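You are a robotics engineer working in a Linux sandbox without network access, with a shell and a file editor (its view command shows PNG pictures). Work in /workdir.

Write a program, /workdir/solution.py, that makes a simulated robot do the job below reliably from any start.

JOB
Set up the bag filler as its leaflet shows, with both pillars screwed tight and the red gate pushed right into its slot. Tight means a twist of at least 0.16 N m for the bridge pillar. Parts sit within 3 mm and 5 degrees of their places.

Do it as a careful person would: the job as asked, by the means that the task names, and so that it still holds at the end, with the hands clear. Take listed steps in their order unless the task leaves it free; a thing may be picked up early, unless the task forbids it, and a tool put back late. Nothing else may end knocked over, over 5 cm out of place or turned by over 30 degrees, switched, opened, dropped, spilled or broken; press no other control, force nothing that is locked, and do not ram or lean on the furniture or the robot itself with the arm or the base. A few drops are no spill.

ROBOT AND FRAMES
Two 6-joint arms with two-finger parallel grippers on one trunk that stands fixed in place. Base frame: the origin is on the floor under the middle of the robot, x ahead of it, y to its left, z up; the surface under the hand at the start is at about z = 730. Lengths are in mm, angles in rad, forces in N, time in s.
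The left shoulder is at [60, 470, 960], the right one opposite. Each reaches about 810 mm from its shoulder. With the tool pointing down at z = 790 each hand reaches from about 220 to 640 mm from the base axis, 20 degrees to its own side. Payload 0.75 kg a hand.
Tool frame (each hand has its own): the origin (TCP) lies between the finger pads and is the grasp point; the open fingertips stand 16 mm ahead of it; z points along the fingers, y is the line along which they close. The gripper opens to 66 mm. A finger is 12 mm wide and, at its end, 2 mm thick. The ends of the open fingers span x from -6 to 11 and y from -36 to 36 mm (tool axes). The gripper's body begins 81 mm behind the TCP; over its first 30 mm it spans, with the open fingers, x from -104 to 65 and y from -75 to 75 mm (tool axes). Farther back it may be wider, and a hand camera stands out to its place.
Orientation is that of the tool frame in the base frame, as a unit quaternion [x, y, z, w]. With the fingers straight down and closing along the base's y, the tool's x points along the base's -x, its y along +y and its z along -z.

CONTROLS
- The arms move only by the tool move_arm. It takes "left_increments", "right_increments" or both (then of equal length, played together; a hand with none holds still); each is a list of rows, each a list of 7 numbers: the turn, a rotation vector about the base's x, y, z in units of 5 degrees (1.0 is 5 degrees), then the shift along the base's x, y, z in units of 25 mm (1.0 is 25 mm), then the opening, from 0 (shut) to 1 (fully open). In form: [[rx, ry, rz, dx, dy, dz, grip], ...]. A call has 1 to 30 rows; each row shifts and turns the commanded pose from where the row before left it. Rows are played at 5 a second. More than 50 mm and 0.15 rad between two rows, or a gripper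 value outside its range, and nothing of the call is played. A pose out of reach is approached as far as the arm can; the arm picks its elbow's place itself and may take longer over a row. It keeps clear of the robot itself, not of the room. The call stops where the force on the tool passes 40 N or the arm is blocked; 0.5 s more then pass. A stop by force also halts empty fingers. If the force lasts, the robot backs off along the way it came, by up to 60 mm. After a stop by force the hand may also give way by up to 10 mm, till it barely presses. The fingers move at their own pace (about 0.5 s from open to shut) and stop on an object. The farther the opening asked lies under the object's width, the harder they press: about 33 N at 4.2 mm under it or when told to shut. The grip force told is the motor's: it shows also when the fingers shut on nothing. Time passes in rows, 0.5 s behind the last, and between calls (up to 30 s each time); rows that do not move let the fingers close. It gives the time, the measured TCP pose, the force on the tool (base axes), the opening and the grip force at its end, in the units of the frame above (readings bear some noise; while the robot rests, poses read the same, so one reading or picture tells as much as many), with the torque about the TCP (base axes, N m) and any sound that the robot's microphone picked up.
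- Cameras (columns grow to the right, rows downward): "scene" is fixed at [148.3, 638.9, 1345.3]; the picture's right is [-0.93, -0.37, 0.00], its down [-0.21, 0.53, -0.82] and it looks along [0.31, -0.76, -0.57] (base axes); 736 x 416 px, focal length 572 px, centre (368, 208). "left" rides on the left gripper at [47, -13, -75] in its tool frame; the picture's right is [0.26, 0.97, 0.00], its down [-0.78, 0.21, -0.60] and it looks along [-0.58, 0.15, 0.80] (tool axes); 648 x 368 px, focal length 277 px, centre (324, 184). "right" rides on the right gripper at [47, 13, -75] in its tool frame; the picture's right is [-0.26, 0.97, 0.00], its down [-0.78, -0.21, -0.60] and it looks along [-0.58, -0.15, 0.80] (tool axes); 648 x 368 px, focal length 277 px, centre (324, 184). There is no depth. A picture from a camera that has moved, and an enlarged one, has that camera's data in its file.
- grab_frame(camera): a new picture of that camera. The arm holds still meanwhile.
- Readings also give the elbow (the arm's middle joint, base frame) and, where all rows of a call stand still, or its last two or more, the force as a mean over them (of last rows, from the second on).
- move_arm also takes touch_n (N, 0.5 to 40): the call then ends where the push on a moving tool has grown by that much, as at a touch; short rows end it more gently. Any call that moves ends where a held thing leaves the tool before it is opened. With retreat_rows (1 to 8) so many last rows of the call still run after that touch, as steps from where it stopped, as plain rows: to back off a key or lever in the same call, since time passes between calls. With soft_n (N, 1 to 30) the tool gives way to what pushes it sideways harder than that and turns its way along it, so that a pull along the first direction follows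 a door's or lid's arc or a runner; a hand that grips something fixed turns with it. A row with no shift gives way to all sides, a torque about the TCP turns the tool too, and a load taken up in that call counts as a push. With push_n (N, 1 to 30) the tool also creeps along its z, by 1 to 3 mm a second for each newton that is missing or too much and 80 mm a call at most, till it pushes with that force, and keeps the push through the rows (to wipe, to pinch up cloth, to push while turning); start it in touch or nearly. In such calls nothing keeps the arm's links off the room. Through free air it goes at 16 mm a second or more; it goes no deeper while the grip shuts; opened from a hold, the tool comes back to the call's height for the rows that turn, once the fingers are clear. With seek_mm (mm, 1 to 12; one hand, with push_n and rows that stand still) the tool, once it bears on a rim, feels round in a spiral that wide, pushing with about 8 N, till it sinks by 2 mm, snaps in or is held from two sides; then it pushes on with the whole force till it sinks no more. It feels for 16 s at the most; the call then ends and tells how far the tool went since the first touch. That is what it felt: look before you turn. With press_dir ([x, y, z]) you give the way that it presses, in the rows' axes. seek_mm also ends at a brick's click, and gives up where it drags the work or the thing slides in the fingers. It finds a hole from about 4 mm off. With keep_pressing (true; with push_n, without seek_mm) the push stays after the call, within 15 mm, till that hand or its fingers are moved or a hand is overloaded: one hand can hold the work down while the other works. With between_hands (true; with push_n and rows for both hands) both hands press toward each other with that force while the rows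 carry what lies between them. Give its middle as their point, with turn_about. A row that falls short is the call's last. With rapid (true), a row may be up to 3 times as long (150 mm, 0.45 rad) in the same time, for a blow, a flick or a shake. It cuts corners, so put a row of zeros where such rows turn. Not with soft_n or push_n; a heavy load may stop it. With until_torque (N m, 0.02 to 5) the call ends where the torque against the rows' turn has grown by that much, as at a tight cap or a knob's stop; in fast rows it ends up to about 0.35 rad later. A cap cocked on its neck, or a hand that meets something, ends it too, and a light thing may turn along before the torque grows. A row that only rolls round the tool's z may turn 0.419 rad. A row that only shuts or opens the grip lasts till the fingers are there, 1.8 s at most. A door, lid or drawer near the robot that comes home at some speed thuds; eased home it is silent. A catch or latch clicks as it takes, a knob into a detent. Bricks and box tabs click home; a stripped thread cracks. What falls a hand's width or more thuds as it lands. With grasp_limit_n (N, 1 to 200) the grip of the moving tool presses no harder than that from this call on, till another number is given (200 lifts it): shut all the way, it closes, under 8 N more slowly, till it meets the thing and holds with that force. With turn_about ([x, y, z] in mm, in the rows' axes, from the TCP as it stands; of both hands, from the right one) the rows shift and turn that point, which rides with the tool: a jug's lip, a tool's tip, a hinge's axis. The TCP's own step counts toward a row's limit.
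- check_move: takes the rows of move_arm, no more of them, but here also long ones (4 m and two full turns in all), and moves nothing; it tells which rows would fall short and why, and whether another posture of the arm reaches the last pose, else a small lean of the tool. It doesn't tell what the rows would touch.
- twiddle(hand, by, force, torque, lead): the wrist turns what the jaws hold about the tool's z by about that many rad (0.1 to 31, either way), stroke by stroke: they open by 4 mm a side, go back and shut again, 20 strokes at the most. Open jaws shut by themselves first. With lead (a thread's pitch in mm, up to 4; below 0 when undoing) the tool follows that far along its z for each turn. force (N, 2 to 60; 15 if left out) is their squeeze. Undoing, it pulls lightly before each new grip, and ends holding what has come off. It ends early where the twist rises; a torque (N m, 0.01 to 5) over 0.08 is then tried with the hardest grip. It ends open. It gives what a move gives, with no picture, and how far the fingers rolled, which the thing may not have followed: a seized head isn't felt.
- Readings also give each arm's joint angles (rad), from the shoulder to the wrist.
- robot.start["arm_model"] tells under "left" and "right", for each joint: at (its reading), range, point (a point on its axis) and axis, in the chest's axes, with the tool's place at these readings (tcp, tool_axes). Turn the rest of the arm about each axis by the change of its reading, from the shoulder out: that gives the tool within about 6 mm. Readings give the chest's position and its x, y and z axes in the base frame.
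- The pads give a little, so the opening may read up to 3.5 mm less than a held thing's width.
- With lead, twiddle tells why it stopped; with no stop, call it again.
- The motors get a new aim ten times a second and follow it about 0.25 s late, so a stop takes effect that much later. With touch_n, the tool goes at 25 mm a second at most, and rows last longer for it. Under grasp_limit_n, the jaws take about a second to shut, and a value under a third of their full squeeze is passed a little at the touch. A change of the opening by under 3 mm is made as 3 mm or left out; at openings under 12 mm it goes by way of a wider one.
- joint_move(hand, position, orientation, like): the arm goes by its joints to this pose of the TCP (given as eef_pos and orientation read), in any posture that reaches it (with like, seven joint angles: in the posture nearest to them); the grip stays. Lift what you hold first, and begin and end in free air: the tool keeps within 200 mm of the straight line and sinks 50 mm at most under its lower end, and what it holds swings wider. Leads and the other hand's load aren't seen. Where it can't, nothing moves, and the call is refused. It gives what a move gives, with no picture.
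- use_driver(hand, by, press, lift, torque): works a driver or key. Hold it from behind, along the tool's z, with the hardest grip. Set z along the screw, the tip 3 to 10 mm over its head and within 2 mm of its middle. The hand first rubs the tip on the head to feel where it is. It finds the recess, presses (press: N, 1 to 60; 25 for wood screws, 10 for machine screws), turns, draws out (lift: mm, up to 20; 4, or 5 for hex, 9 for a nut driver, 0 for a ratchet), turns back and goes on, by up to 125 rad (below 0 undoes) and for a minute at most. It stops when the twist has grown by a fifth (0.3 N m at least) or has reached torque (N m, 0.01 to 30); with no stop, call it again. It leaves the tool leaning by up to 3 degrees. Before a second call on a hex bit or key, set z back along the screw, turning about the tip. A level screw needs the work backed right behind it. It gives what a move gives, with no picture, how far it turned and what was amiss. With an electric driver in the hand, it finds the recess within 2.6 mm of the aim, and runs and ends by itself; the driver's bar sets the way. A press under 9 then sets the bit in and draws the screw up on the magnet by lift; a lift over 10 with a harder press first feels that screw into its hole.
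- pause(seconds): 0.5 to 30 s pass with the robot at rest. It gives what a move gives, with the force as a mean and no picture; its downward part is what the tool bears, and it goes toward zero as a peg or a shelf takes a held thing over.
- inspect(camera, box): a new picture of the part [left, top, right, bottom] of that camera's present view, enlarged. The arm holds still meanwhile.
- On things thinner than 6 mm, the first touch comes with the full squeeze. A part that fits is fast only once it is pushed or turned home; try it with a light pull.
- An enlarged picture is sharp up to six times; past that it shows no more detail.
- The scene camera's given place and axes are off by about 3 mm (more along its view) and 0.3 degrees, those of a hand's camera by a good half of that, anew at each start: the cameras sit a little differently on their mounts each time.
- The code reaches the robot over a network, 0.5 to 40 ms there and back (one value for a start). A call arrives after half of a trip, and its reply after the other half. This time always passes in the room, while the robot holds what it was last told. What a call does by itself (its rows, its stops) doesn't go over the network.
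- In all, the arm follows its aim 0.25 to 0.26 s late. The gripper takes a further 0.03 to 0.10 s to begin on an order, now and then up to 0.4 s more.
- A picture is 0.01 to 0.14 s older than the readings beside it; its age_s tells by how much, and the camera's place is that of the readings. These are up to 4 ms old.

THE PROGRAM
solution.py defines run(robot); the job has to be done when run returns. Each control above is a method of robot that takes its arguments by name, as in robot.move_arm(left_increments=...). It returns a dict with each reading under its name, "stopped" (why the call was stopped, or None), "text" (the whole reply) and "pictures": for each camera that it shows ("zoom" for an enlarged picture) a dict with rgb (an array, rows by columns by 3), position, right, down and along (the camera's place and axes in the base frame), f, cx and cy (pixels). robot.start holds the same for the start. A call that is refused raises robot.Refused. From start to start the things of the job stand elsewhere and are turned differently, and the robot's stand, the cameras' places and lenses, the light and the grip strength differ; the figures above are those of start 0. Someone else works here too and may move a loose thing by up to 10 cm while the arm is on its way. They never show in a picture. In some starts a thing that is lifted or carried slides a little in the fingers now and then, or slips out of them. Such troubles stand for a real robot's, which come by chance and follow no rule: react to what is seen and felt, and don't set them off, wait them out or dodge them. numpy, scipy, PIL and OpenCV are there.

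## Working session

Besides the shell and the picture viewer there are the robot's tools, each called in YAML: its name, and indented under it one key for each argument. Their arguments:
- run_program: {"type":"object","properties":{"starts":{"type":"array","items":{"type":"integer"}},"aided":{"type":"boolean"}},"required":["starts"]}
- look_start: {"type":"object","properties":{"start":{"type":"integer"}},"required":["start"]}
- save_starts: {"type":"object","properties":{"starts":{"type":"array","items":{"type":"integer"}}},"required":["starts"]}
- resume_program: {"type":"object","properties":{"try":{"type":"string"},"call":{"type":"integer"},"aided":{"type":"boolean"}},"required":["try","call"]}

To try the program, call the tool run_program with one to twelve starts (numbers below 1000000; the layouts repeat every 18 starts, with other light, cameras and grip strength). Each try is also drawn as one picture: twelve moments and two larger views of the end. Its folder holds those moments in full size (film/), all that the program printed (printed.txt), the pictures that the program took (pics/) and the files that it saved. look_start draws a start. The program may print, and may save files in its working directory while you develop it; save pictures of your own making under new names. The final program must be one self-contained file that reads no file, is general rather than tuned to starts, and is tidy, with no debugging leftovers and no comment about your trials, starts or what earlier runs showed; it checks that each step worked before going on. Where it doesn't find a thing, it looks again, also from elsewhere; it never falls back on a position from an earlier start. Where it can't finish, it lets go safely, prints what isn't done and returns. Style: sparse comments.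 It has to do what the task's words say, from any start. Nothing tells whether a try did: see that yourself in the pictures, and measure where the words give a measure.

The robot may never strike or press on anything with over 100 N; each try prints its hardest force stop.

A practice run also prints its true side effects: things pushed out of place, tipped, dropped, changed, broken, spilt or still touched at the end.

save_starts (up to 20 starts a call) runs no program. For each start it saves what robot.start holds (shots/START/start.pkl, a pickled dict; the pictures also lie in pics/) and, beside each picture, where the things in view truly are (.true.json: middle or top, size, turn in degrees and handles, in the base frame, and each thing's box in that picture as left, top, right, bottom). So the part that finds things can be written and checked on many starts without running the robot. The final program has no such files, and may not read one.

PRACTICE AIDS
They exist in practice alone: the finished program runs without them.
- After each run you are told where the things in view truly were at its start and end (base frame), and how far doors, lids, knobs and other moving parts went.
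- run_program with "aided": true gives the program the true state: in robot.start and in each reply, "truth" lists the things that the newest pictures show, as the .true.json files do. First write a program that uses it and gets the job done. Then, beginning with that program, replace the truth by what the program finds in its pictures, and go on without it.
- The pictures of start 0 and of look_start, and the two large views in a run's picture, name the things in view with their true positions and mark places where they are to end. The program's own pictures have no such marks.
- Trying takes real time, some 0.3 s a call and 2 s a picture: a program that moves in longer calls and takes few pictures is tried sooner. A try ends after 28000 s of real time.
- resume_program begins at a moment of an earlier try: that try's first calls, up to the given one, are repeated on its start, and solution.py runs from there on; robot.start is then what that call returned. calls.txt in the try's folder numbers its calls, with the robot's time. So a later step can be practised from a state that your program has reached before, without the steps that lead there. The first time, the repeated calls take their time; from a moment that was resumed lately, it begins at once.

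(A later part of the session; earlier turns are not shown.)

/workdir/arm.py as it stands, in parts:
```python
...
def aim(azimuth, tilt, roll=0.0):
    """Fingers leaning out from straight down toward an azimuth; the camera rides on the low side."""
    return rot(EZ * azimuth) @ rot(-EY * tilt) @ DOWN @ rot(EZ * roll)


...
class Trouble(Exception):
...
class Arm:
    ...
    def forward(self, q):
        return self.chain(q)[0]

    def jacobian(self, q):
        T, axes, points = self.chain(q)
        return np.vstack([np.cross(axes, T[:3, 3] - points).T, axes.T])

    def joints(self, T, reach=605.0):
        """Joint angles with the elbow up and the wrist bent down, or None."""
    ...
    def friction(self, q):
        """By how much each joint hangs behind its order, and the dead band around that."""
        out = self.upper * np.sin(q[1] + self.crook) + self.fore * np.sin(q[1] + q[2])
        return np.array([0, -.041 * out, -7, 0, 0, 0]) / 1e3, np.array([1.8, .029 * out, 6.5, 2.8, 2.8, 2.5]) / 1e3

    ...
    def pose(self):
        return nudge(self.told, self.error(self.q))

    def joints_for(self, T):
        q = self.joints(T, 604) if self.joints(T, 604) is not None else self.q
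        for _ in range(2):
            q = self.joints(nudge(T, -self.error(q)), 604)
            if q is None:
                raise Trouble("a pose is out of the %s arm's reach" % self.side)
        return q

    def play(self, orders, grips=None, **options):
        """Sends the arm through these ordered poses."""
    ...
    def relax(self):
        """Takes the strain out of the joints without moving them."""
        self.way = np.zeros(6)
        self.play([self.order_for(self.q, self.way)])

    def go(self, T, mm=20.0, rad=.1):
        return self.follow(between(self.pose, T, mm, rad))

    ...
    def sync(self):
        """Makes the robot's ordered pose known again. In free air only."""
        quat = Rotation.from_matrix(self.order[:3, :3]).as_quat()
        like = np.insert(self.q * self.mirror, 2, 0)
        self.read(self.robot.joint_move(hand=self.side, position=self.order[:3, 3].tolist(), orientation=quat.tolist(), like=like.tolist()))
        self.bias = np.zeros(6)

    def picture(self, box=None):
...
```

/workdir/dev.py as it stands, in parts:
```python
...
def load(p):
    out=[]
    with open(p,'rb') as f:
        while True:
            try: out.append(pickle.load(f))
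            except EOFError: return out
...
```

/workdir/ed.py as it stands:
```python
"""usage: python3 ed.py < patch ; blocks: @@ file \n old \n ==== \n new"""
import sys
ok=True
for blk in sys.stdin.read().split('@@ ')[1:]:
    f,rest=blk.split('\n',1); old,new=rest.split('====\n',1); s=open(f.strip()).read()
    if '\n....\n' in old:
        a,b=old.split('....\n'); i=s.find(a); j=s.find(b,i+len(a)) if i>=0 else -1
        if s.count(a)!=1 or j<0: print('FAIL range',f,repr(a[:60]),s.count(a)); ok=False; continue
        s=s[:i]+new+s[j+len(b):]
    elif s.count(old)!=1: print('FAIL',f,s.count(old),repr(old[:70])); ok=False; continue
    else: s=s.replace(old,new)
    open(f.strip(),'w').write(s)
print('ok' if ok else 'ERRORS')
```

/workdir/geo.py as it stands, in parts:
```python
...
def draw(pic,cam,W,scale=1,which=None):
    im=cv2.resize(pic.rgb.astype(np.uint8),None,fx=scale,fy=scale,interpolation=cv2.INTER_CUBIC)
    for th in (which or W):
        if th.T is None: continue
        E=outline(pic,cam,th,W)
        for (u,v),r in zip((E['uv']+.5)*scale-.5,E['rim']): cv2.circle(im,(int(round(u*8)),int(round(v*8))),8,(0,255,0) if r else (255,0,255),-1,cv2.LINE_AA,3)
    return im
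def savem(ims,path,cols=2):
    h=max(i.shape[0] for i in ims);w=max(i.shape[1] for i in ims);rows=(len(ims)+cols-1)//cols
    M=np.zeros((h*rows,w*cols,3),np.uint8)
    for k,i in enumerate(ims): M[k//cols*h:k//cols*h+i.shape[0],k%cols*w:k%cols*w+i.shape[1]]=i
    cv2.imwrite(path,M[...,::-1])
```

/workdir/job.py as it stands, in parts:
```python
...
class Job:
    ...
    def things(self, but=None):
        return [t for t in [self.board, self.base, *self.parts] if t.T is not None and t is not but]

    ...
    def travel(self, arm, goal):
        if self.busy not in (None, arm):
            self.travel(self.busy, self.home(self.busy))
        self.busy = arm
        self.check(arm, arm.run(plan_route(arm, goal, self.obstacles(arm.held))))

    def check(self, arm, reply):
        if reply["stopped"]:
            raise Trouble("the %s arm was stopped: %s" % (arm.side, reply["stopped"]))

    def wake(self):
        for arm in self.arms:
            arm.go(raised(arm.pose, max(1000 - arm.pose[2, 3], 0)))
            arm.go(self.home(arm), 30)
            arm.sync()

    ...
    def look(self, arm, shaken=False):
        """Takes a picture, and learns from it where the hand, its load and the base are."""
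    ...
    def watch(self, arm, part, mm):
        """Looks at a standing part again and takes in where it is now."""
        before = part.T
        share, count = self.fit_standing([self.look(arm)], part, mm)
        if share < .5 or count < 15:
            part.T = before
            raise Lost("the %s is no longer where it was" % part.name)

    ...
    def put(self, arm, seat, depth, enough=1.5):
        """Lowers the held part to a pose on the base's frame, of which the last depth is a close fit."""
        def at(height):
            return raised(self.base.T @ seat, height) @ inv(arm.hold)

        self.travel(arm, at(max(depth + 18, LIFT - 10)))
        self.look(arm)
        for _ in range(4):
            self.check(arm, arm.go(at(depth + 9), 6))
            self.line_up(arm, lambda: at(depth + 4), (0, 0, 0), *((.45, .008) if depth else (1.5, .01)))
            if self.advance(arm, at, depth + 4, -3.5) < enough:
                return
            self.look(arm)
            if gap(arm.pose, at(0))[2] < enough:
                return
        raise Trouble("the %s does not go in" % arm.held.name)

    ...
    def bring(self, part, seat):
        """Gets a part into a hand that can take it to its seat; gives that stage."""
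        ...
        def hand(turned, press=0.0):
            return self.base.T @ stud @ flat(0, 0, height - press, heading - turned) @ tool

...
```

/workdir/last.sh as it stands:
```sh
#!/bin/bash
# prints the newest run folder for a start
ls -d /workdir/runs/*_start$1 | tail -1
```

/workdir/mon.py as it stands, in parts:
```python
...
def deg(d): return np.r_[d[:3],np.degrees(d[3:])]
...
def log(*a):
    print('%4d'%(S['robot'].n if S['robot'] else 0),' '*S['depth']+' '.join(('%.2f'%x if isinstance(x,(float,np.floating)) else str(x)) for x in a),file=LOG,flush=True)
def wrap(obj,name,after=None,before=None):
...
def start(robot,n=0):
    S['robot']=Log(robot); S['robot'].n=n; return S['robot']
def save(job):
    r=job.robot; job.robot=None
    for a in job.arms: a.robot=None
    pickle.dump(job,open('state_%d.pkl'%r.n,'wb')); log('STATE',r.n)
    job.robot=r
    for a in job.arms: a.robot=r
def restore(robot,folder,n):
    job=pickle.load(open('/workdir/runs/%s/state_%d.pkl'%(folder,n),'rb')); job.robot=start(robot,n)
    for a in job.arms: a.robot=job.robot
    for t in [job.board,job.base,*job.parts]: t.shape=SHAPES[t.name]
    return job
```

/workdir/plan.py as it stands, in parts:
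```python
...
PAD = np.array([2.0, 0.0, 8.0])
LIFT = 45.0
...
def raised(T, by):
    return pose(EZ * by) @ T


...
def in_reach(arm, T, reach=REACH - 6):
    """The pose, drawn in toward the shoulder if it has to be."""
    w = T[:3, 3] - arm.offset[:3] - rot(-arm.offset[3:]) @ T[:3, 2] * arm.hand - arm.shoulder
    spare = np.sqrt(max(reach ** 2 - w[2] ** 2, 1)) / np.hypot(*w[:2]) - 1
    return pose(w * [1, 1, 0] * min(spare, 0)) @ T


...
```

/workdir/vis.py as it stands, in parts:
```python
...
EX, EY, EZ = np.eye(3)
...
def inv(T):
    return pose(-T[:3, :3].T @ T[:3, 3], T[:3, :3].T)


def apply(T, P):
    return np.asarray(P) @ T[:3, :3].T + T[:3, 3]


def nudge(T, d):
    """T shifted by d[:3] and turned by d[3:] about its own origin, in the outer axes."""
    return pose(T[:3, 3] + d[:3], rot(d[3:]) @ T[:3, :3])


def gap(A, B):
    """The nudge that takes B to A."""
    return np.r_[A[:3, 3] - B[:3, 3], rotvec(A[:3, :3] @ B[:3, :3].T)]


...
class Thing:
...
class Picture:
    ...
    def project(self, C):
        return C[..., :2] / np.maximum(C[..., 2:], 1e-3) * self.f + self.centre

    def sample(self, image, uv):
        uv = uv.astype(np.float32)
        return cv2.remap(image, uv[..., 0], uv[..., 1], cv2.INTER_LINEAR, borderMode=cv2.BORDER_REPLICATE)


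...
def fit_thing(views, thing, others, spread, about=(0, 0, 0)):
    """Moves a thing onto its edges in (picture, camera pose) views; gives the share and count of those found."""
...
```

```bash
cd /workdir && cat $(./last.sh 3)/mon.txt
```

```text
  10 rows     15.10 o [  0.0   0.0   0.0   0.0   0.0   0.0] q-o [ -2.6   3.8   5.0  -4.0  -7.2  -0.7] [403.2, -127.9, 883.5] [0.2, 1.3, 3.0] [-0.01, -0.13, 0.04]
  11 rows     16.60 o [  0.0   0.0   0.0   0.0   0.0   0.0] q-o [ -1.6   3.8   1.0  -4.0  -0.2   2.3] [402.0, -127.8, 884.1] [-0.3, -0.4, 2.0] [0.11, -0.24, 0.07]
  12 rows     18.10 o [  0.0   0.0   0.0   0.0   0.0   0.0] q-o [ -1.6   5.8   3.0  -4.0  -2.2   1.3] [402.3, -127.8, 883.2] [1.4, 0.2, 3.0] [0.02, -0.13, 0.05]
  13 rows     19.70 o [  0.0   0.0   0.0   0.0   0.0   0.0] q-o [ -2.6   3.8  10.0  -4.0  -7.2  -5.7] [402.4, -129.2, 882.5] [0.5, 0.1, 2.7] [-0.09, 0.03, 0.06]
  14 rows     21.20 o [  0.0   0.0   0.0   0.0   0.0   0.0] q-o [ -1.6   3.8   3.0  -2.0  -4.2   2.3] [402.0, -127.2, 883.7] [-2.6, -1.8, 1.2] [0.09, -0.22, 0.01]
  15 rows     22.70 o [  0.0   0.0   0.0   0.0   0.0   0.0] q-o [ -1.6   6.8  -0.0  -4.0   0.8  -0.7] [402.5, -127.6, 883.1] [0.1, -0.4, 1.7] [0.07, -0.21, 0.01]
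  16 rows     24.20 o [  0.0   0.0   0.0   0.0   0.0   0.0] q-o [ -2.6   8.8   1.0  -2.0  -6.2  -2.7] [403.5, -127.3, 881.9] [0.6, 0.0, 2.0] [0.08, -0.23, 0.04]
  17 rows     25.80 o [  0.0   0.0   0.0   0.0   0.0   0.0] q-o [ -1.6   6.8   1.0  -2.0  -4.2   1.3] [402.6, -126.9, 883.2] [0.1, 0.2, 2.0] [0.14, -0.2, 0.06]
  18 rows     27.30 o [  0.0   0.0   0.0   0.0   0.0   0.0] q-o [ -1.6   6.8  -0.0  -6.0  -2.2   1.3] [403.3, -127.3, 883.6] [1.3, 0.0, 2.1] [0.11, -0.23, 0.01]
  19 rows     28.80 o [  0.0   0.0   0.0   0.0   0.0   0.0] q-o [  0.4   8.8  -2.0  -1.0   0.8  -0.7] [402.0, -126.3, 882.9] [-0.1, -1.3, 1.5] [0.12, -0.21, 0.01]
  20 rows     30.30 o [  0.0   0.0   0.0   0.0   0.0   0.0] q-o [  0.4  10.8  -2.0  -4.0  -4.2   4.3] [402.8, -125.6, 882.3] [0.7, -0.2, 2.0] [0.18, -0.15, 0.03]
  21 rows     31.90 o [  0.0   0.0   0.0   0.0   0.0   0.0] q-o [ -2.6  11.8  -0.0  -4.0  -4.2  -2.7] [403.8, -127.3, 880.9] [2.0, 0.4, 2.3] [-0.08, -0.04, 0.01]
  22 rows     33.50 o [  0.0   0.0   0.0   0.0   0.0   0.0] q-o [ -2.6   6.8   7.0   1.0 -13.2  -2.7] [402.9, -127.4, 881.1] [1.0, -1.5, 2.0] [0.12, -0.19, 0.06]
  23 rows     35.00 o [  0.0   0.0   0.0   0.0   0.0   0.0] q-o [  0.4  10.8   1.0  -6.0  -7.2   2.3] [402.8, -126.4, 881.2] [-0.2, -1.0, 2.2] [0.11, -0.22, 0.05]
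  24 rows     36.50 o [  0.0   0.0   0.0   0.0   0.0   0.0] q-o [ -2.6   8.8   1.0  -4.0  -6.2  -2.7] [403.3, -127.3, 882.3] [0.4, 0.0, 1.6] [0.1, -0.23, 0.04]
  25 rows     38.30 o [  0.0   0.0   0.0   0.0   0.0   0.0] q-o [ -1.6  10.8   1.0   1.0  -7.2  -0.7] [402.1, -126.3, 881.5] [-2.4, -2.5, 2.0] [0.16, -0.18, 0.0]
  26 rows     39.80 o [  0.0   0.0   0.0   0.0   0.0   0.0] q-o [  0.4  11.8  -6.0  -6.0  -2.2   2.3] [403.6, -125.7, 882.8] [1.2, -0.2, 2.5] [0.13, -0.21, 0.02]
  27 rows     41.30 o [  0.0   0.0   0.0   0.0   0.0   0.0] q-o [ -4.6  10.8   1.0  -2.0  -6.2   1.3] [404.0, -127.7, 881.9] [-1.5, -1.3, 1.7] [0.13, -0.16, -0.01]
  28 rows     42.80 o [  0.0   0.0   0.0   0.0   0.0   0.0] q-o [  2.4  13.8 -11.0  -6.0   0.8   1.3] [403.7, -125.1, 882.5] [-0.4, 0.9, 1.7] [0.13, -0.21, 0.06]
  29 rows     44.40 o [  0.0   0.0   0.0   0.0   0.0   0.0] q-o [  0.4  13.8  -4.0  -2.0  -2.2  -2.7] [402.7, -125.7, 881.4] [0.3, 0.3, 3.0] [0.08, -0.12, 0.02]
  30 rows     45.90 o [  0.0   0.0   0.0   0.0   0.0   0.0] q-o [  0.4   8.8   5.0  -4.0 -11.2   2.3] [402.5, -126.6, 881.4] [1.0, 0.7, 1.8] [0.01, -0.12, 0.05]
  31 rows     47.40 o [  0.0   0.0   0.0   0.0   0.0   0.0] q-o [  2.4  13.8  -2.0  -4.0  -7.2   2.3] [402.8, -125.3, 880.8] [1.5, 0.1, 3.0] [0.03, -0.1, 0.03]
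  32 rows     49.00 o [  0.0   0.0   0.0   0.0   0.0   0.0] q-o [  4.4  13.8  -6.0  -6.0  -4.2   6.3] [402.4, -124.7, 881.5] [0.9, -0.2, 3.1] [0.09, -0.17, 0.04]
  33 rows     50.50 o [  0.0   0.0   0.0   0.0   0.0   0.0] q-o [  4.4  15.8  -7.0  -4.0  -6.2   4.3] [403.0, -123.9, 881.1] [0.4, -1.0, 2.2] [0.08, -0.19, 0.02]
  35 joint    52.10 o [  0.0   0.0   0.0   0.0   0.0   0.0] q-o [  0.4   3.8   3.0  -7.0  -7.2  -0.7] [403.1, -127.2, 883.7] [-0.1, 0.6, 1.9] [0.07, -0.18, 0.05]
  37 joint    53.70 o [  0.0   0.0   0.0   0.0   0.0   0.0] q-o [ -1.6   1.8   7.0  -4.0  -9.2  -4.7] [403.0, -127.5, 884.4] [0.7, 0.5, 1.8] [0.05, -0.18, 0.08]
  39 joint    55.30 o [  0.0   0.0   0.0   0.0   0.0   0.0] q-o [ -1.6   5.8  -0.0  -4.0  -4.2  -0.7] [403.2, -127.1, 884.0] [0.0, -0.6, 1.9] [0.1, -0.19, 0.05]
  41 joint    56.80 o [  0.0   0.0   0.0   0.0   0.0   0.0] q-o [ -2.6   5.8  -0.0  -2.0  -2.2  -2.7] [403.2, -127.2, 883.8] [0.2, 0.4, 2.8] [0.12, -0.21, -0.01]
  43 joint    58.40 o [  0.0   0.0   0.0   0.0   0.0   0.0] q-o [ -1.6   3.8   1.0  -4.0  -2.2  -0.7] [402.6, -127.6, 884.3] [-0.1, -0.4, 1.5] [0.12, -0.21, 0.04]
  45 joint    60.00 o [  0.0   0.0   0.0   0.0   0.0   0.0] q-o [ -2.6   5.8  -0.0  -2.0  -4.2  -7.7] [403.7, -127.4, 884.0] [0.4, 0.4, 2.1] [0.11, -0.22, 0.05]
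  47 joint    61.50 o [  0.0   0.0   0.0   0.0   0.0   0.0] q-o [ -2.6   3.8   5.0  -4.0  -4.2  -5.7] [402.8, -128.0, 883.8] [0.3, 0.0, 1.7] [0.0, -0.05, 0.04]
  49 joint    63.10 o [  0.0   0.0   0.0   0.0   0.0   0.0] q-o [ -1.6   3.8   3.0  -6.0  -6.2  -5.7] [403.3, -127.5, 884.1] [0.4, 0.1, 2.6] [0.06, -0.2, 0.03]
  51 joint    64.70 o [  0.0   0.0   0.0   0.0   0.0   0.0] q-o [ -2.6   5.8   1.0  -2.0  -6.2  -2.7] [403.6, -127.1, 883.9] [0.6, -0.5, 1.7] [0.11, -0.23, 0.04]
  53 joint    66.20 o [  0.0   0.0   0.0   0.0   0.0   0.0] q-o [ -2.6   3.8   3.0  -4.0  -4.2  -4.7] [403.2, -128.0, 883.9] [0.4, 0.2, 2.5] [0.02, -0.16, 0.05]
  55 joint    67.80 o [  0.0   0.0   0.0   0.0   0.0   0.0] q-o [ -1.6   3.8   5.0  -7.0  -9.2  -2.7] [403.1, -127.4, 883.8] [-0.9, -0.8, 1.7] [0.15, -0.24, 0.07]
  57 joint    69.40 o [  0.0   0.0   0.0   0.0   0.0   0.0] q-o [ -2.6   5.8  -0.0  -2.0  -0.2  -0.7] [403.2, -127.6, 884.0] [-0.3, 0.8, 2.4] [0.11, -0.21, 0.01]
  59 joint    70.90 o [  0.0   0.0   0.0   0.0   0.0   0.0] q-o [  0.4   6.8  -0.0  -7.0  -2.2   2.3] [403.5, -127.0, 883.8] [-0.2, 0.8, 1.3] [0.03, -0.18, 0.06]
  61 joint    72.50 o [  0.0   0.0   0.0   0.0   0.0   0.0] q-o [ -1.6   3.8   3.0  -4.0  -4.2  -2.7] [402.9, -127.9, 883.9] [1.3, -0.3, 2.1] [0.05, -0.16, 0.04]
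  62 zero     73.20 o [  0.0   0.0   0.0   0.0   0.0   0.0] q-o [ -1.6   5.8   5.0  -4.0  -4.2  -2.7] [402.7, -127.9, 883.3] [1.0, 0.0, 2.0] [0.0, -0.17, 0.02]
  63 zero     74.00 o [  0.0   0.0   0.0   0.0   0.0   0.0] q-o [ -1.6   5.8   5.0  -4.0  -4.2  -2.7] [402.6, -128.0, 883.1] [0.1, 0.0, 2.3] [0.0, -0.12, 0.05]
  64 zero     74.70 o [  0.0   0.0   0.0   0.0   0.0   0.0] q-o [ -1.6   5.8   5.0  -4.0  -4.2  -2.7] [402.5, -128.1, 882.9] [0.2, -0.4, 1.8] [0.01, -0.09, 0.05]
  65 zero     75.40 o [  0.0   0.0   0.0   0.0   0.0   0.0] q-o [ -1.6   5.8   5.0  -4.0  -4.2  -2.7] [402.4, -128.1, 882.8] [0.1, -0.4, 1.3] [0.04, -0.09, 0.04]
  66 zero     76.10 o [  0.0   0.0   0.0   0.0   0.0   0.0] q-o [ -1.6   5.8   5.0  -4.0  -4.2  -2.7] [402.1, -128.1, 882.7] [-0.2, -0.5, 2.2] [-0.01, -0.09, 0.03]
  67 zero     76.90 o [  0.0   0.0   0.0   0.0   0.0   0.0] q-o [ -1.6   5.8   5.0  -4.0  -4.2  -2.7] [402.0, -128.2, 882.5] [-0.8, -1.2, 1.7] [0.0, -0.11, 0.03]
  68 zero     77.60 o [  0.0   0.0   0.0   0.0   0.0   0.0] q-o [ -1.6   5.8   7.0  -4.0  -4.2  -2.7] [401.9, -128.2, 882.4] [0.6, -0.8, 1.7] [0.05, -0.11, 0.05]
  69 zero     78.30 o [  0.0   0.0   0.0   0.0   0.0   0.0] q-o [ -1.6   5.8   7.0  -4.0  -4.2  -2.7] [401.8, -128.3, 882.2] [0.5, -0.3, 1.8] [0.02, -0.09, 0.01]
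  70 zero     79.00 o [  0.0   0.0   0.0   0.0   0.0   0.0] q-o [ -1.6   5.8   7.0  -4.0  -4.2  -2.7] [401.8, -128.4, 882.1] [-0.5, -0.5, 1.6] [0.02, -0.11, 0.02]
  71 zero     79.80 o [  0.0   0.0   0.0   0.0   0.0   0.0] q-o [ -1.6   5.8   7.0  -4.0  -4.2  -2.7] [401.7, -128.4, 882.0] [-0.7, -0.5, 1.2] [-0.01, -0.11, 0.04]
  72 zero     80.50 o [  0.0   0.0   0.0   0.0   0.0   0.0] q-o [ -1.6   5.8   7.0  -4.0  -4.2  -2.7] [401.7, -128.5, 881.8] [-0.8, -1.0, 1.9] [0.05, -0.09, 0.05]
  73 zero     81.20 o [  0.0   0.0   0.0   0.0   0.0   0.0] q-o [ -1.6   6.8   7.0  -4.0  -4.2  -2.7] [401.6, -128.5, 881.7] [-0.7, -0.9, 1.3] [-0.01, -0.12, 0.02]
  74 zero     81.90 o [  0.0   0.0   0.0   0.0   0.0   0.0] q-o [ -1.6   6.8   7.0  -4.0  -4.2  -2.7] [401.5, -128.5, 881.6] [-0.5, -1.0, 1.1] [0.0, -0.06, 0.04]
  75 zero     82.70 o [  0.0   0.0   0.0   0.0   0.0   0.0] q-o [ -1.6   6.8   7.0  -4.0  -4.2  -2.7] [401.5, -128.6, 881.5] [-0.9, -1.5, 1.5] [0.0, -0.04, 0.06]
  76 jfine    83.40 o [  0.0   0.0   0.0   0.0   0.0   0.0] q-o [ -1.6   6.8   7.0  -4.0  -4.2  -2.7] [401.4, -128.6, 881.4] [-0.7, -0.6, 1.8] [0.0, -0.06, 0.06]
  77 jfine    84.10 o [  0.5   0.0   0.0   0.0   1.0   1.0] q-o [ -2.1   6.8   8.0  -4.0  -5.2  -3.7] [401.3, -128.6, 881.2] [-1.4, -0.6, 1.3] [0.0, -0.12, 0.04]
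  78 jfine    84.80 o [  1.0   0.0   0.0   0.0   2.0   2.0] q-o [ -2.6   6.8   8.0  -4.0  -6.2  -2.7] [401.3, -128.6, 881.1] [-0.5, -1.0, 2.4] [-0.05, -0.06, 0.02]
  79 jfine    85.50 o [  1.5   0.0   0.0   0.0   3.0   3.0] q-o [ -3.1   6.8   8.0  -4.0  -7.2  -3.7] [401.2, -128.7, 881.0] [-0.2, -0.7, 2.4] [-0.05, -0.06, 0.03]
  80 jfine    86.30 o [  2.0   0.0   0.0   0.0   4.0   4.0] q-o [ -3.6   6.8   8.0  -4.0  -6.2  -2.7] [400.8, -128.7, 880.6] [0.5, 0.2, 0.7] [0.19, -0.13, 0.02]
  81 jfine    87.00 o [  2.5   0.0   0.0   0.0   5.0   5.0] q-o [ -2.1   6.8   8.0  -4.0  -5.2  -2.7] [399.9, -128.4, 880.3] [-1.8, -2.1, 0.7] [0.15, -0.1, 0.0]
  82 jfine    87.70 o [  3.0   0.0   0.0   0.0   6.0   6.0] q-o [ -0.6   6.8   8.0  -4.0  -1.2   0.3] [398.9, -128.9, 880.3] [-3.9, -3.5, 1.0] [0.18, -0.13, -0.05]
  83 jfine    88.40 o [  3.5   0.0   0.0   0.0   7.0   7.0] q-o [ -1.1   6.8   8.0  -4.0  -2.2  -0.7] [398.9, -128.8, 880.3] [-3.4, -3.7, 0.3] [0.2, -0.15, -0.01]
  84 jfine    89.20 o [  4.0   0.0   0.0   0.0   8.0   8.0] q-o [ -1.6   6.8   8.0  -4.0  -3.2  -1.7] [398.9, -128.8, 880.2] [-3.4, -3.2, 0.4] [0.18, -0.16, 0.03]
  85 jfine    89.90 o [  4.5   0.0   0.0   0.0   9.0   9.0] q-o [ -2.1   8.8   8.0  -4.0  -4.2  -2.7] [398.6, -128.5, 880.2] [0.8, -0.9, 1.2] [0.05, 0.04, 0.02]
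  86 jfine    90.60 o [  5.0   0.0   0.0   0.0  10.0  10.0] q-o [ -2.6   8.8   8.0  -4.0  -5.2  -3.7] [398.5, -128.6, 880.1] [-0.5, -1.1, 0.3] [0.07, 0.0, -0.06]
  87 jfine    91.30 o [  5.5   0.0   0.0   0.0  11.0  11.0] q-o [ -1.1   8.8   8.0  -4.0  -1.2  -1.7] [397.4, -128.9, 880.1] [-3.1, -5.0, 0.0] [0.19, -0.12, -0.02]
  88 jfine    92.10 o [  6.0   0.0   0.0   0.0  12.0  12.0] q-o [ -1.6   8.8   8.0  -4.0  -2.2  -2.7] [397.4, -128.9, 880.1] [-2.6, -4.0, 0.2] [0.18, -0.12, 0.01]
  89 jfine    92.80 o [  6.5   0.0   0.0   0.0  13.0  13.0] q-o [ -2.1   8.8   8.0  -4.0  -3.2  -3.7] [397.4, -128.9, 880.1] [-4.3, -3.7, -1.4] [0.17, -0.11, 0.03]
  90 jfine    93.50 o [  7.0   0.0   0.0   0.0  14.0  14.0] q-o [ -2.6   8.8   8.0  -4.0  -4.2  -4.7] [397.1, -128.6, 880.0] [0.6, 1.0, 1.4] [0.02, 0.0, 0.0]
  91 jfine    94.20 o [  7.5   0.0   0.0   0.0  15.0  15.0] q-o [ -3.1   8.8   8.0  -4.0  -5.2  -5.7] [397.1, -128.7, 879.9] [0.5, 0.0, 1.2] [0.02, -0.02, -0.04]
  92 jfine    95.00 o [  8.0   0.0   0.0   0.0  16.0  16.0] q-o [ -2.6   8.8   8.0   3.0   0.8  -6.7] [395.1, -128.8, 879.6] [-3.5, -4.2, -0.6] [0.11, -0.17, 0.04]
  93 jfine    95.70 o [  8.5   0.0   0.0   0.0  17.0  17.0] q-o [ -3.1   8.8   8.0   3.0  -0.2  -7.7] [395.0, -128.8, 879.5] [-0.6, -0.3, 0.8] [0.01, 0.05, -0.01]
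  94 jfine    96.40 o [  9.0   0.0   0.0   0.0  18.0  18.0] q-o [ -3.6   8.8   8.0   3.0  -1.2  -8.7] [395.0, -128.8, 879.5] [-0.2, -0.9, 0.9] [0.02, 0.07, -0.02]
  95 jfine    97.10 o [  9.5   0.0   0.0   0.0  19.0  19.0] q-o [ -4.1   8.8   8.0   3.0  -2.2  -7.7] [394.7, -128.4, 879.4] [0.1, -0.9, 1.1] [0.02, 0.11, -0.01]
```

```bash
cd /workdir && python3 ed.py <<'EOF'
@@ arm.py
                d = np.round(gap(step, last) / ROW_UNITS, 2)
                last = nudge(last, d * ROW_UNITS)
                rows.append((last, [*d[3:], *d[:3], grip]))
====
                d = gap(step, last)
                rows.append((step, [*(d[3:] / np.radians(5)), *(d[:3] / 25), grip]))
                last = step
@@ arm.py
ROW_UNITS = np.repeat([25.0, np.radians(5)], 3)
====
@@ arm.py
    def creep(self, shift, **options):
....
        return miss
====
    def miss(self, T, point):
        return gap(T @ pose(point), self.pose @ pose(point))

    def trim(self, miss, point):
        """A joint step, mostly of the wrist, that takes up a small level miss of a point of the tool."""
        J = self.jacobian(self.q)
        J[:3] += np.cross(J[3:].T, self.told[:3, :3] @ point).T
        scale = np.array([1, 1, .1, 50, 50, 70])
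        A = J * scale[:, None]
        return np.linalg.solve(A.T @ A + np.diag([350, 900, 450, 40, 40, 20.0]) ** 2, A.T @ (miss * scale))

    def step(self, dq, learn=True):
        """Orders the joints on by dq, and takes up the dead band of those that have to turn round."""
        hang, band = self.friction(self.q)
        before, ordered = self.q, self.joints(self.order, 700)
        way = np.sign(dq) * (np.abs(dq) > [.0008, .002, .002, .0008, .0008, .0008])
        slack = np.maximum((self.q + hang + self.bias + way * band * .8 - ordered) * way, 0)
        reply = self.play([self.forward(ordered + dq + way * slack)])
        if not reply["stopped"]:
            self.way = np.where(way, way, self.way)
            moved = learn & ((self.q - before) * way > .003)
            self.bias += np.where(moved, .3 * (self.joints(self.order, 700) - self.q - hang - self.bias - way * band), 0)
        return reply

    def settle(self, T, point, mm=.6, rad=.014, tall=3.0, tries=9):
        """Small corrections till a point of the tool is over its place; gives the miss."""
        for k in range(tries + 1):
            miss = self.miss(T, point)
            rough = abs(miss[2]) > tall or np.linalg.norm(miss[3:]) > rad or np.hypot(*miss[:2]) > 3
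            if k == tries or not (rough or np.hypot(*miss[:2]) > mm):
                return miss
            self.step(.8 * (self.joints_for(T) - self.q if rough else self.trim(miss, point)))
@@ arm.py
        if not 200 < d < reach:
            return None
====
        if not 200 < d < reach:
            return None
        d = min(d, self.upper + self.fore - .05)
EOF
cat > solution.py <<'EOF'
import sys; sys.path.insert(0,'/workdir')
from mon import *
def run(robot):
    job=Job(start(robot)); job.wake(); rng=np.random.default_rng(1)
    for k,(p,az,t) in enumerate([((440,-30,900),1.2,.3),((400,-130,880),.8,.1),((460,-200,860),.4,.2),((320,-250,860),0,0),((455,0,900),0,.3)]):
        a=job.arms[1]
        for rep in range(2):
            T=pose(np.array(p)+rng.normal(size=3)*8,aim(az,t)); a.go(in_reach(a,raised(T,45))); a.sync(); T=in_reach(a,T,597)
            a.go(T,8); log('GO',k,deg(a.miss(T,PAD)))
            T=pose([*rng.normal(size=2),0])@T
            a.settle(T,PAD); out=[]; T=raised(T,-a.miss(T,PAD)[2])
            for i in range(10):
                m=a.miss(T,PAD); m[2]=0
                a.step(a.joints_for(raised(T,-2.5*(i+1)))-a.joints_for(raised(T,-2.5*i))+.5*a.trim(m,PAD)); m=a.miss(T,PAD); out.append(m)
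            out=np.array(out); log('  glide xy',np.hypot(*out[:,:2].T),'z',out[:,2].round(1),'rot',np.degrees(np.linalg.norm(out[:,3:],axis=1)).max())
EOF
```

```text
ok
```

run_program:
  starts: [3]
  aided: true

```text
start 3: the program ran to its end; ended at 164 s after 181 calls; force stops 0; side effects: none; picture: runs/023_start3/film.png
truly, at the start (base frame, mm): catch cup middle [370.0, 153.0, 758.0], turned -90.0 degrees; hopper bridge middle [320.0, 0.0, 760.0], turned -90.0 degrees; slide gate middle [356.0, 228.0, 763.0], turned -90.0 degrees; button hopper middle [490.0, -190.0, 782.0], turned -90.0 degrees; hopper cover middle [350.0, -190.0, 754.0], turned -90.0 degrees; bridge pillar middle [500.0, 215.0, 788.0], turned -90.0 degrees; bridge pillar middle [500.0, 155.0, 788.0], turned -90.0 degrees; filler board middle [400.0, 0.0, 744.0], turned -90.0 degrees; filler base middle [460.0, 0.0, 753.0], turned -90.0 degrees; bag filler leaflet middle [696.0, 85.0, 863.0], turned -85.0 degrees
truly, at the end (base frame, mm): catch cup middle [370.0, 153.0, 758.0], turned -90.0 degrees; hopper bridge middle [320.0, 0.0, 760.0], turned -90.0 degrees; slide gate middle [356.0, 228.0, 763.0], turned -90.0 degrees; button hopper middle [490.0, -190.0, 782.0], turned -90.0 degrees; hopper cover middle [350.0, -190.0, 754.0], turned -90.0 degrees; bridge pillar middle [500.0, 215.0, 788.0], turned -90.0 degrees; bridge pillar middle [500.0, 155.0, 788.0], turned -90.0 degrees; filler base middle [460.0, 0.0, 753.0], turned -90.0 degrees; filler board middle [400.0, 0.0, 744.0], turned -90.0 degrees; bag filler leaflet middle [696.0, 85.0, 863.0], turned -85.0 degrees
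```

```bash
cd /workdir && cat $(./last.sh 3)/mon.txt
```

```text
   9 GO 0 [ 1.37 -0.12  0.44  0.07  0.   -0.07]
  11 settle 2 [-0.1   0.29 -0.76  0.08 -0.28  0.15]
  21   glide xy [1.24 0.88 0.84 1.73 0.58 1.03 0.29 0.73 0.63 0.82] z [-0.3  4.3  6.3 12.5 13.7 14.9 18.2 21.5 22.3 24.8] rot 0.88
  24 GO 0 [ 0.39  0.81  0.45  0.04 -0.13 -0.25]
  28 settle 4 [ 0.44  0.13  0.75  0.23 -0.01 -0.22]
  38   glide xy [0.94 1.59 0.3  0.32 0.41 0.52 0.45 0.46 0.11 0.61] z [ 2.4  6.3  8.8 11.3 13.3 16.6 18.3 20.8 23.5 25.8] rot 0.64
  41 GO 1 [ 0.42  0.32 -0.6   0.31  0.01 -0.14]
  41 settle 0 [ 0.26 -0.16 -0.6   0.31  0.01 -0.14]
  51   glide xy [0.79 0.77 0.57 0.23 0.4  0.66 0.61 0.59 0.35 0.32] z [ 2.8  6.   8.3 10.7 13.2 16.3 19.3 20.7 23.3 26.7] rot 0.57
  54 GO 1 [-0.63  0.93  0.26  0.11  0.16  0.11]
  62 settle 8 [-0.15  0.3  -0.15  0.29 -0.26  0.15]
  72   glide xy [0.26 0.69 0.97 1.03 1.27 0.74 0.76 1.02 0.45 0.77] z [ 1.2  3.   7.1  9.7 11.  13.7 16.5 19.  21.8 24.1] rot 0.53
  75 GO 2 [-0.    0.8   0.65  0.02 -0.22  0.09]
  84 settle 9 [ 0.38 -0.69  1.65  0.15 -0.07 -0.37]
  94   glide xy [0.67 0.46 0.36 0.91 0.47 0.18 0.29 0.5  0.44 0.25] z [ 2.   4.4  6.5  9.6 11.8 14.3 16.5 20.  21.2 23.9] rot 0.37
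  97 GO 2 [ 1.46  0.37 -0.28 -0.21  0.2   0.31]
 100 settle 3 [ 0.05  0.51  2.42 -0.08  0.35 -0.15]
 110   glide xy [1.21 1.94 1.63 0.82 0.44 0.75 0.77 0.4  0.22 0.21] z [ 2.   4.4  6.7  8.3 10.9 14.7 17.4 18.8 21.3 24.2] rot 0.64
 113 GO 3 [-0.21 -0.02 -1.11 -0.11  0.34  0.34]
 122 settle 9 [ 0.55  0.29 -0.44  0.23 -0.46 -0.11]
 132   glide xy [1.05 0.95 0.28 0.81 0.5  0.48 0.39 0.31 0.76 0.19] z [ 1.   3.2  6.6  9.1 11.5 13.9 16.2 18.9 21.1 23.5] rot 0.53
 135 GO 3 [-0.9  -0.04 -0.98 -0.11  0.    0.23]
 140 settle 5 [-0.26  0.43  1.42  0.23  0.23  0.  ]
 150   glide xy [0.58 0.3  0.31 1.26 1.28 0.77 0.52 0.69 0.85 0.79] z [ 1.1  3.8  6.8  9.6 11.4 14.4 16.2 18.5 21.  23.7] rot 0.50
 153 GO 4 [ 0.42  1.58  2.73  0.32 -0.28  0.16]
 157 settle 4 [-0.44  0.12  2.32 -0.1  -0.17 -0.13]
 167   glide xy [0.36 0.41 0.48 1.37 0.56 0.24 1.13 0.72 0.58 0.95] z [ 3.6  4.5  6.  11.  10.5 10.3 12.2 17.8 18.9 18.8] rot 0.74
 170 GO 4 [ 0.06 -0.45  0.95 -0.24  0.06  0.08]
 171 settle 1 [-0.47 -0.17  0.55 -0.36  0.19  0.06]
 181   glide xy [0.49 1.12 0.99 0.68 2.17 1.87 0.81 1.02 0.55 0.77] z [ 3.6  9.4  9.6 15.3 24.3 26.6 24.6 32.5 32.5 32.3] rot 0.57
```

```bash
cd /workdir && python3 ed.py <<'EOF'
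@@ arm.py
        """A joint step, mostly of the wrist, that takes up a small level miss of a point of the tool."""
====
        """A step of waist and wrist that takes up a small level miss of a point of the tool."""
@@ arm.py
        return np.linalg.solve(A.T @ A + np.diag([350, 900, 450, 40, 40, 20.0]) ** 2, A.T @ (miss * scale))
====
        return np.linalg.solve(A.T @ A + np.diag([350, 1e5, 1e5, 40, 40, 20]) ** 2, A.T @ (miss * scale))
EOF
cat > solution.py <<'EOF'
import sys; sys.path.insert(0,'/workdir')
from mon import *
def run(robot):
    job=restore(robot,'016_start3',629)
    try:
        a=job.arms[1]; k=0
        slot=apply(job.base.T,(-25,0,104))
        for az,t,back,up in ((0,.75,70,25),(.5,.8,70,25),(0,.2,70,30),(1.2,.6,60,25)):
            R=aim(az,t); T=pose(slot-R[:,2]*back+EZ*up,R)
            job.travel(a,in_reach(a,T)); pic,cam=job.look(a)
            u,v=pic.project(apply(inv(cam),slot))
            box=[int(np.clip(u-80,0,488)),int(np.clip(v-50,0,268))]; box+=[box[0]+160,box[1]+100]
            z=a.picture(box); cv2.imwrite('z%d.png'%k,z.rgb.astype(np.uint8)[...,::-1]); cv2.imwrite('zo%d.png'%k,draw(z,cam,job.things())[...,::-1])
            pickle.dump((z,cam,job.bridge.T),open('z%d.pkl'%k,'wb')); k+=1
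    except: log(traceback.format_exc())
EOF
```

```text
ok
```

resume_program:
  try: "016_start3"
  call: 629
  aided: true

```text
start 3: the program ran to its end; ended at 809 s after 12 calls; force stops 0; side effects: none; picture: runs/024_start3/film.png
truly, at the start (base frame, mm): catch cup middle [370.0, 153.0, 758.0], turned -90.0 degrees; hopper bridge middle [320.0, 0.0, 760.0], turned -90.0 degrees; slide gate middle [356.0, 228.0, 763.0], turned -90.0 degrees; button hopper middle [490.0, -190.0, 782.0], turned -90.0 degrees; hopper cover middle [350.0, -190.0, 754.0], turned -90.0 degrees; bridge pillar middle [500.0, 215.0, 788.0], turned -90.0 degrees; bridge pillar middle [500.0, 155.0, 788.0], turned -90.0 degrees; filler board middle [400.0, 0.0, 744.0], turned -90.0 degrees; filler base middle [460.0, 0.0, 753.0], turned -90.0 degrees; bag filler leaflet middle [696.0, 85.0, 863.0], turned -85.0 degrees
truly, at the end (base frame, mm): catch cup middle [460.0, 1.0, 774.0], turned -111.0 degrees; hopper bridge middle [455.0, 0.0, 840.0], turned -90.0 degrees; slide gate middle [356.0, 228.0, 763.0], turned -90.0 degrees; button hopper middle [491.0, -190.0, 782.0], turned -90.0 degrees; hopper cover middle [351.0, -190.0, 754.0], turned -90.0 degrees; bridge pillar middle [461.0, 69.0, 805.0], turned -109.0 degrees; bridge pillar middle [460.0, -67.0, 805.0], turned -128.0 degrees; filler base middle [460.0, 1.0, 753.0], turned -90.0 degrees; filler board middle [401.0, 0.0, 744.0], turned -90.0 degrees; bag filler leaflet middle [696.0, 85.0, 863.0], turned -85.0 degrees
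```

```bash
cd /workdir && D=$(./last.sh 3); cat $D/mon.txt; python3 -c "
import cv2,numpy as np
from geo import savem
savem([cv2.imread('$D/z%d.png'%k)[...,::-1] for k in range(4)],'tmp/a.png',2)"
```

```text
 631 look 1 r [383.6  -2.7 918.2] surp [-0.23  0.19  0.18  0.02 -0.04 -0.08] base [0. 0. 0.] cam 0.95/474 base 0.93/27
 634 look 2 r [387.  -26.2 915.5] surp [-0.18  0.11 -0.14 -0.03  0.06 -0.04] base [0. 0. 0.] cam 0.92/460 base 1.00/23
 637 look 3 r [411.9 -10.9 943. ] surp [-0.26 -0.26  0.07  0.06  0.09 -0.05] base [0.   0.04 0.02] cam 0.85/499 base 0.62/66
 640 look 4 r [421.3 -35.7 916.3] surp [ 0.26 -0.08  0.21 -0.02  0.   -0.01] base [0. 0. 0.] cam 0.89/386 base 1.00/20
```

View /workdir/tmp/a.png

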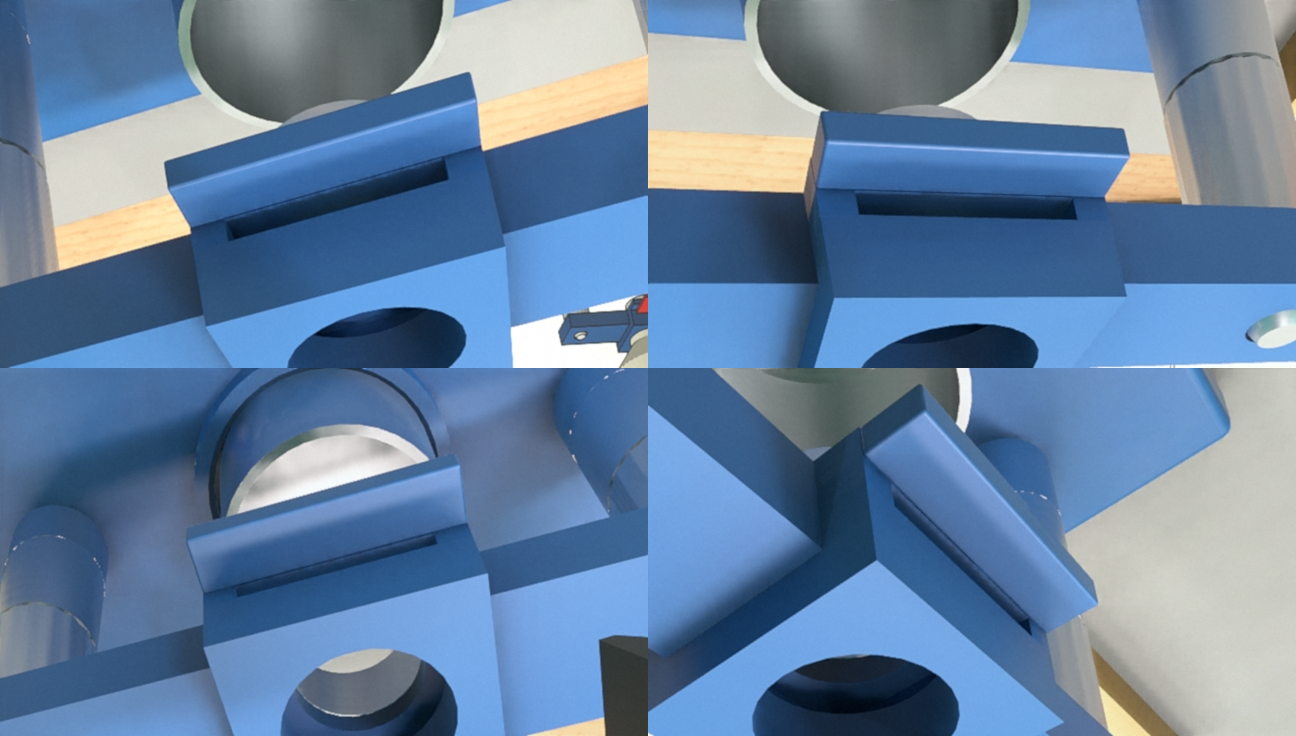

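```bash
cd /workdir && cat > q2.py <<'EOF'
from dev import *; from vis import *; from geo import savem
ims=[]
for k in (0,1):
    z,cam,B=pickle.load(open('runs/024_start3/z%d.pkl'%k,'rb'))
    b=Thing('bridge',SHAPES['bridge'],B); print(fit_thing([(z,cam)],b,[],(.5,.5,.5,.003,.003,.003),(0,0,25)),gap(b.T,B))
    s=20; Y,Z=np.meshgrid(np.arange(26,-26,-1/s),np.arange(40,14,-1/s))
    im=z.sample(z.rgb,z.project(apply(inv(cam)@b.T,np.dstack([Y*0-23,Y,Z])))).clip(0,255); im=(im*1.8).clip(0,255).astype(np.uint8)
    for y in range(-25,26): cv2.line(im,((26-y)*s,0),((26-y)*s,20 if y%5 else 50),(255,255,0),1)
    for zz in range(15,40): cv2.line(im,(0,(40-zz)*s),(20 if zz%5 else 50,(40-zz)*s),(255,255,0),1)
    g=im.mean(2); row=g[int((40-23.5)*s):int((40-22.5)*s)].mean(0); d=np.abs(np.gradient(cv2.GaussianBlur(row[None],(0,0),2)[0]))
    print('y edges',[round(26-(i0+d[i0:i1].argmax())/s,2) for i0,i1 in ((60,110),(120,250),(780,920),(950,1010))])
    col=g[:,400:640].mean(1); d=np.abs(np.gradient(cv2.GaussianBlur(col[None],(0,0),2)[0])); print('z edges',[round(40-(i0+d[i0:i1].argmax())/s,2) for i0,i1 in ((10,80),(250,340),(350,410))])
    ims.append(im)
savem(ims,'tmp/a.png',1)
EOF
python3 q2.py
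```

```text
(np.float64(0.9594594594594594), np.int64(426)) [ 0.01  0.55  0.42 -0.    0.    0.  ]
y edges [np.float64(23.0), np.float64(17.3), np.float64(-17.45), np.float64(-23.2)]
z edges [np.float64(37.95), np.float64(24.85), np.float64(20.65)]
(np.float64(0.8507157464212679), np.int64(416)) [ 0.58 -0.15  0.36 -0.    0.    0.  ]
y edges [np.float64(22.2), np.float64(17.5), np.float64(-17.25), np.float64(-23.7)]
z edges [np.float64(37.95), np.float64(24.85), np.float64(20.65)]
```

View /workdir/tmp/a.png

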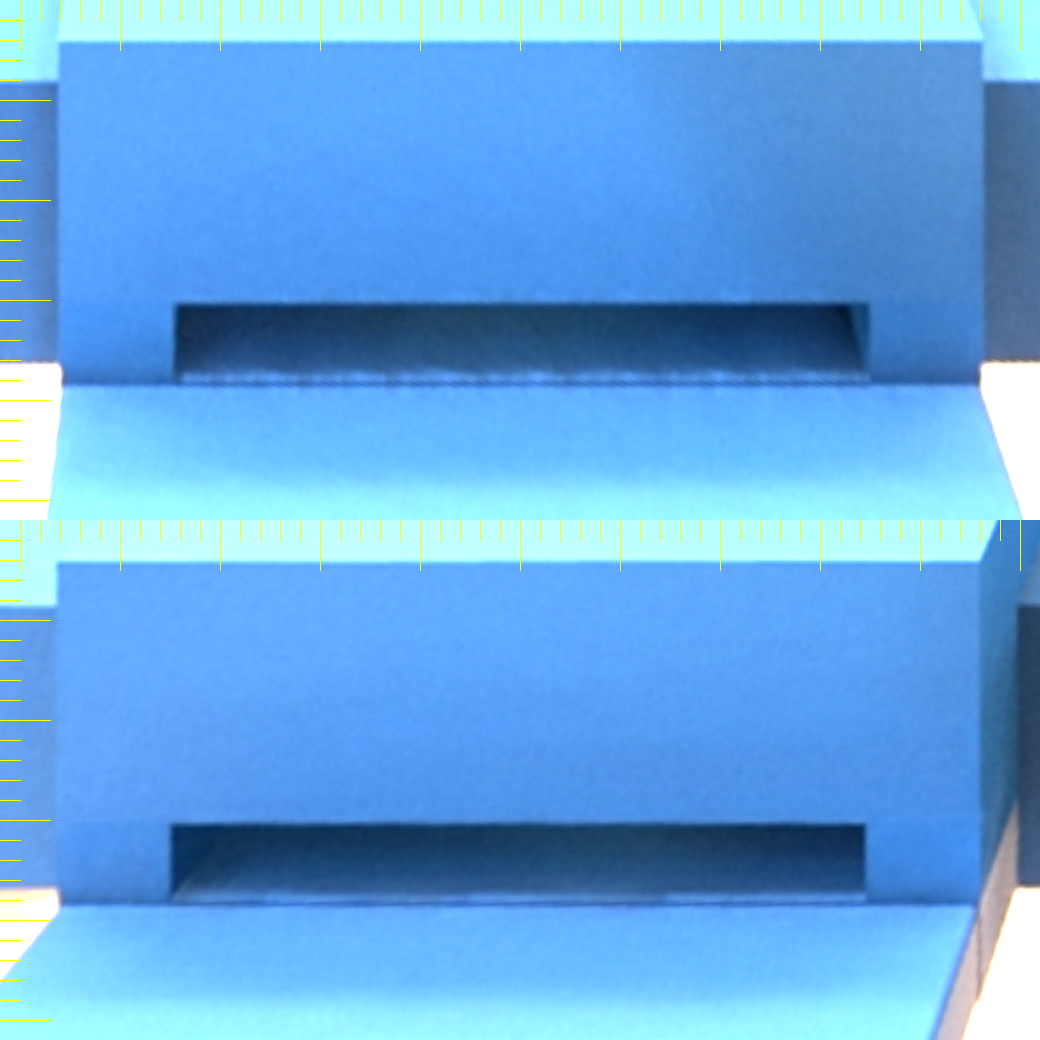

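```bash
cd /workdir && python3 ed.py <<'EOF'
@@ job.py
        arm.settle(raised(part.T @ stage.tool, LIFT), PAD, 1.5, .02, (1, 1, .2))
        self.check(arm, arm.go(part.T @ stage.tool, 8))
        self.watch(arm, part, 1)
        arm.settle(part.T @ stage.tool, PAD, .6, .012, (1, 1, .6))
====
        arm.settle(raised(part.T @ stage.tool, LIFT), PAD, 2, .02, 8)
        self.check(arm, arm.go(part.T @ stage.tool, 8))
        self.watch(arm, part, 1)
        arm.settle(part.T @ stage.tool, PAD, .8, tall=2)
@@ job.py
    def advance(self, arm, at, start, end, lag=4.5, step=2.5):
....
        raise Trouble("the %s does not go in" % arm.held.name)
====
    def advance(self, arm, at, end, free_till, point=(0, 0, 0), lag=5.0, step=2.5):
        """Goes along at(s) toward end till the hand is held back, steering while it is free; gives the s reached."""
        point = apply(arm.hold, point)
        way = at(1)[:3, 3] - at(0)[:3, 3]
        s = reached = -arm.miss(at(0), point)[:3] @ way
        while reached > end and reached - s < lag:
            dq = arm.joints_for(at(s - step)) - arm.joints_for(at(s))
            if reached > free_till:
                dq += .5 * arm.trim(arm.miss(at(reached), point), point)
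            self.check(arm, arm.step(dq, learn=False))
            s, reached = s - step, -arm.miss(at(0), point)[:3] @ way
        return reached

    def rub(self, arm, radius):
        """Leads the pressed part once round a small circle."""
        centre = arm.order
        turns = np.linspace(0, 2 * np.pi, 11)
        self.check(arm, arm.play([pose(radius * np.array([np.cos(a), np.sin(a), 0])) @ centre for a in turns] + [centre]))

    def put(self, arm, seat, depth, enough=1.5):
        """Lowers the held part to a pose on the base's frame, of which the last depth is a close fit."""
        def at(height):
            return raised(self.base.T @ seat, height) @ inv(arm.hold)

        self.travel(arm, at(max(depth + 22, LIFT - 10)))
        for _ in range(3):
            self.look(arm)
            self.check(arm, arm.go(at(depth + 14), 6))
            arm.settle(at(depth + 14), apply(arm.hold, (0, 0, 0)), 1.5, .012, 5)
            self.advance(arm, at, depth + 7, 0)
            self.look(arm)
            self.advance(arm, at, -9, depth + .5)
            for radius in (2, 3, None):
                self.look(arm)
                if gap(arm.pose, at(0))[2] < enough:
                    return
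                if radius:
                    self.rub(arm, radius)
                    self.advance(arm, at, -9, 99, lag=2)
            arm.relax()
            self.check(arm, arm.go(at(depth + 22), 6))
        raise Trouble("the %s does not go in" % arm.held.name)
@@ job.py
        arm.settle(raised(hand(sweep), LIFT), PAD, 1.5, .02, (1, 1, .2))
====
        arm.settle(raised(hand(sweep), LIFT), PAD, 2, .02, 8)
@@ job.py
            arm.settle(hand(0), PAD, .5, .02, (1, 1, .2))
====
            arm.settle(hand(0), PAD, .6, .02, 5)
@@ mon.py
wrap(Job,'advance',lambda st,r,job,arm,at,a,b,*c,**k: log('advance',a,'->',b,'reached',r,'off',deg(gap(arm.pose,at(r))),'F',arm.force))
====
wrap(Job,'advance',lambda st,r,job,arm,at,a,*c,**k: log('advance',S['robot'].n-st,'to',a,'reached',r,'off',deg(gap(arm.pose,at(r))),'F',arm.force),lambda *a,**k:S['robot'].n)
wrap(Job,'rub',lambda st,r,job,arm,*c,**k: log('rub',c,deg(gap(arm.pose,st)),'F',arm.force),lambda job,arm,*a,**k:arm.pose)
@@ mon.py
def start(robot,n=0):
====
def zoom(job,arm,at,name,w=160):
    cam=arm.pose@arm.mount; C=apply(inv(cam),at); u,v=C[:2]/C[2]*277+[324,184]; h=w*368//648
    box=[int(np.clip(u-w/2,0,648-w)),int(np.clip(v-h/2,0,368-h))]; box+=[box[0]+w,box[1]+h]
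    z=arm.picture(box); cv2.imwrite(name+'.png',z.rgb.astype(np.uint8)[...,::-1]); cv2.imwrite(name+'o.png',draw(z,cam,job.things())[...,::-1])
    pickle.dump((z,cam,[(t.name,t.T) for t in job.things()]),open(name+'.pkl','wb'))
def start(robot,n=0):
EOF
cat > solution.py <<'EOF'
import sys; sys.path.insert(0,'/workdir')
from mon import *
def run(robot):
    job=restore(robot,'016_start3',629)
    try:
        g=job.gate
        st=job.bring(g,pose((-60,0,103))); a=st.arm; save(job)
        zoom(job,a,apply(g.T,(30,0,0)),'z0',200)
        def at(s): return job.bridge.T@pose((-23-36.4-s,0,21+5))@inv(a.hold)
        job.travel(a,raised(at(15),20)); job.look(a); a.go(at(15),6); job.look(a); a.go(at(4),4); job.look(a)
        zoom(job,a,apply(g.T,(36,0,0)),'z1',200); save(job)
    except: log(traceback.format_exc())
EOF
```

```text
ok
```

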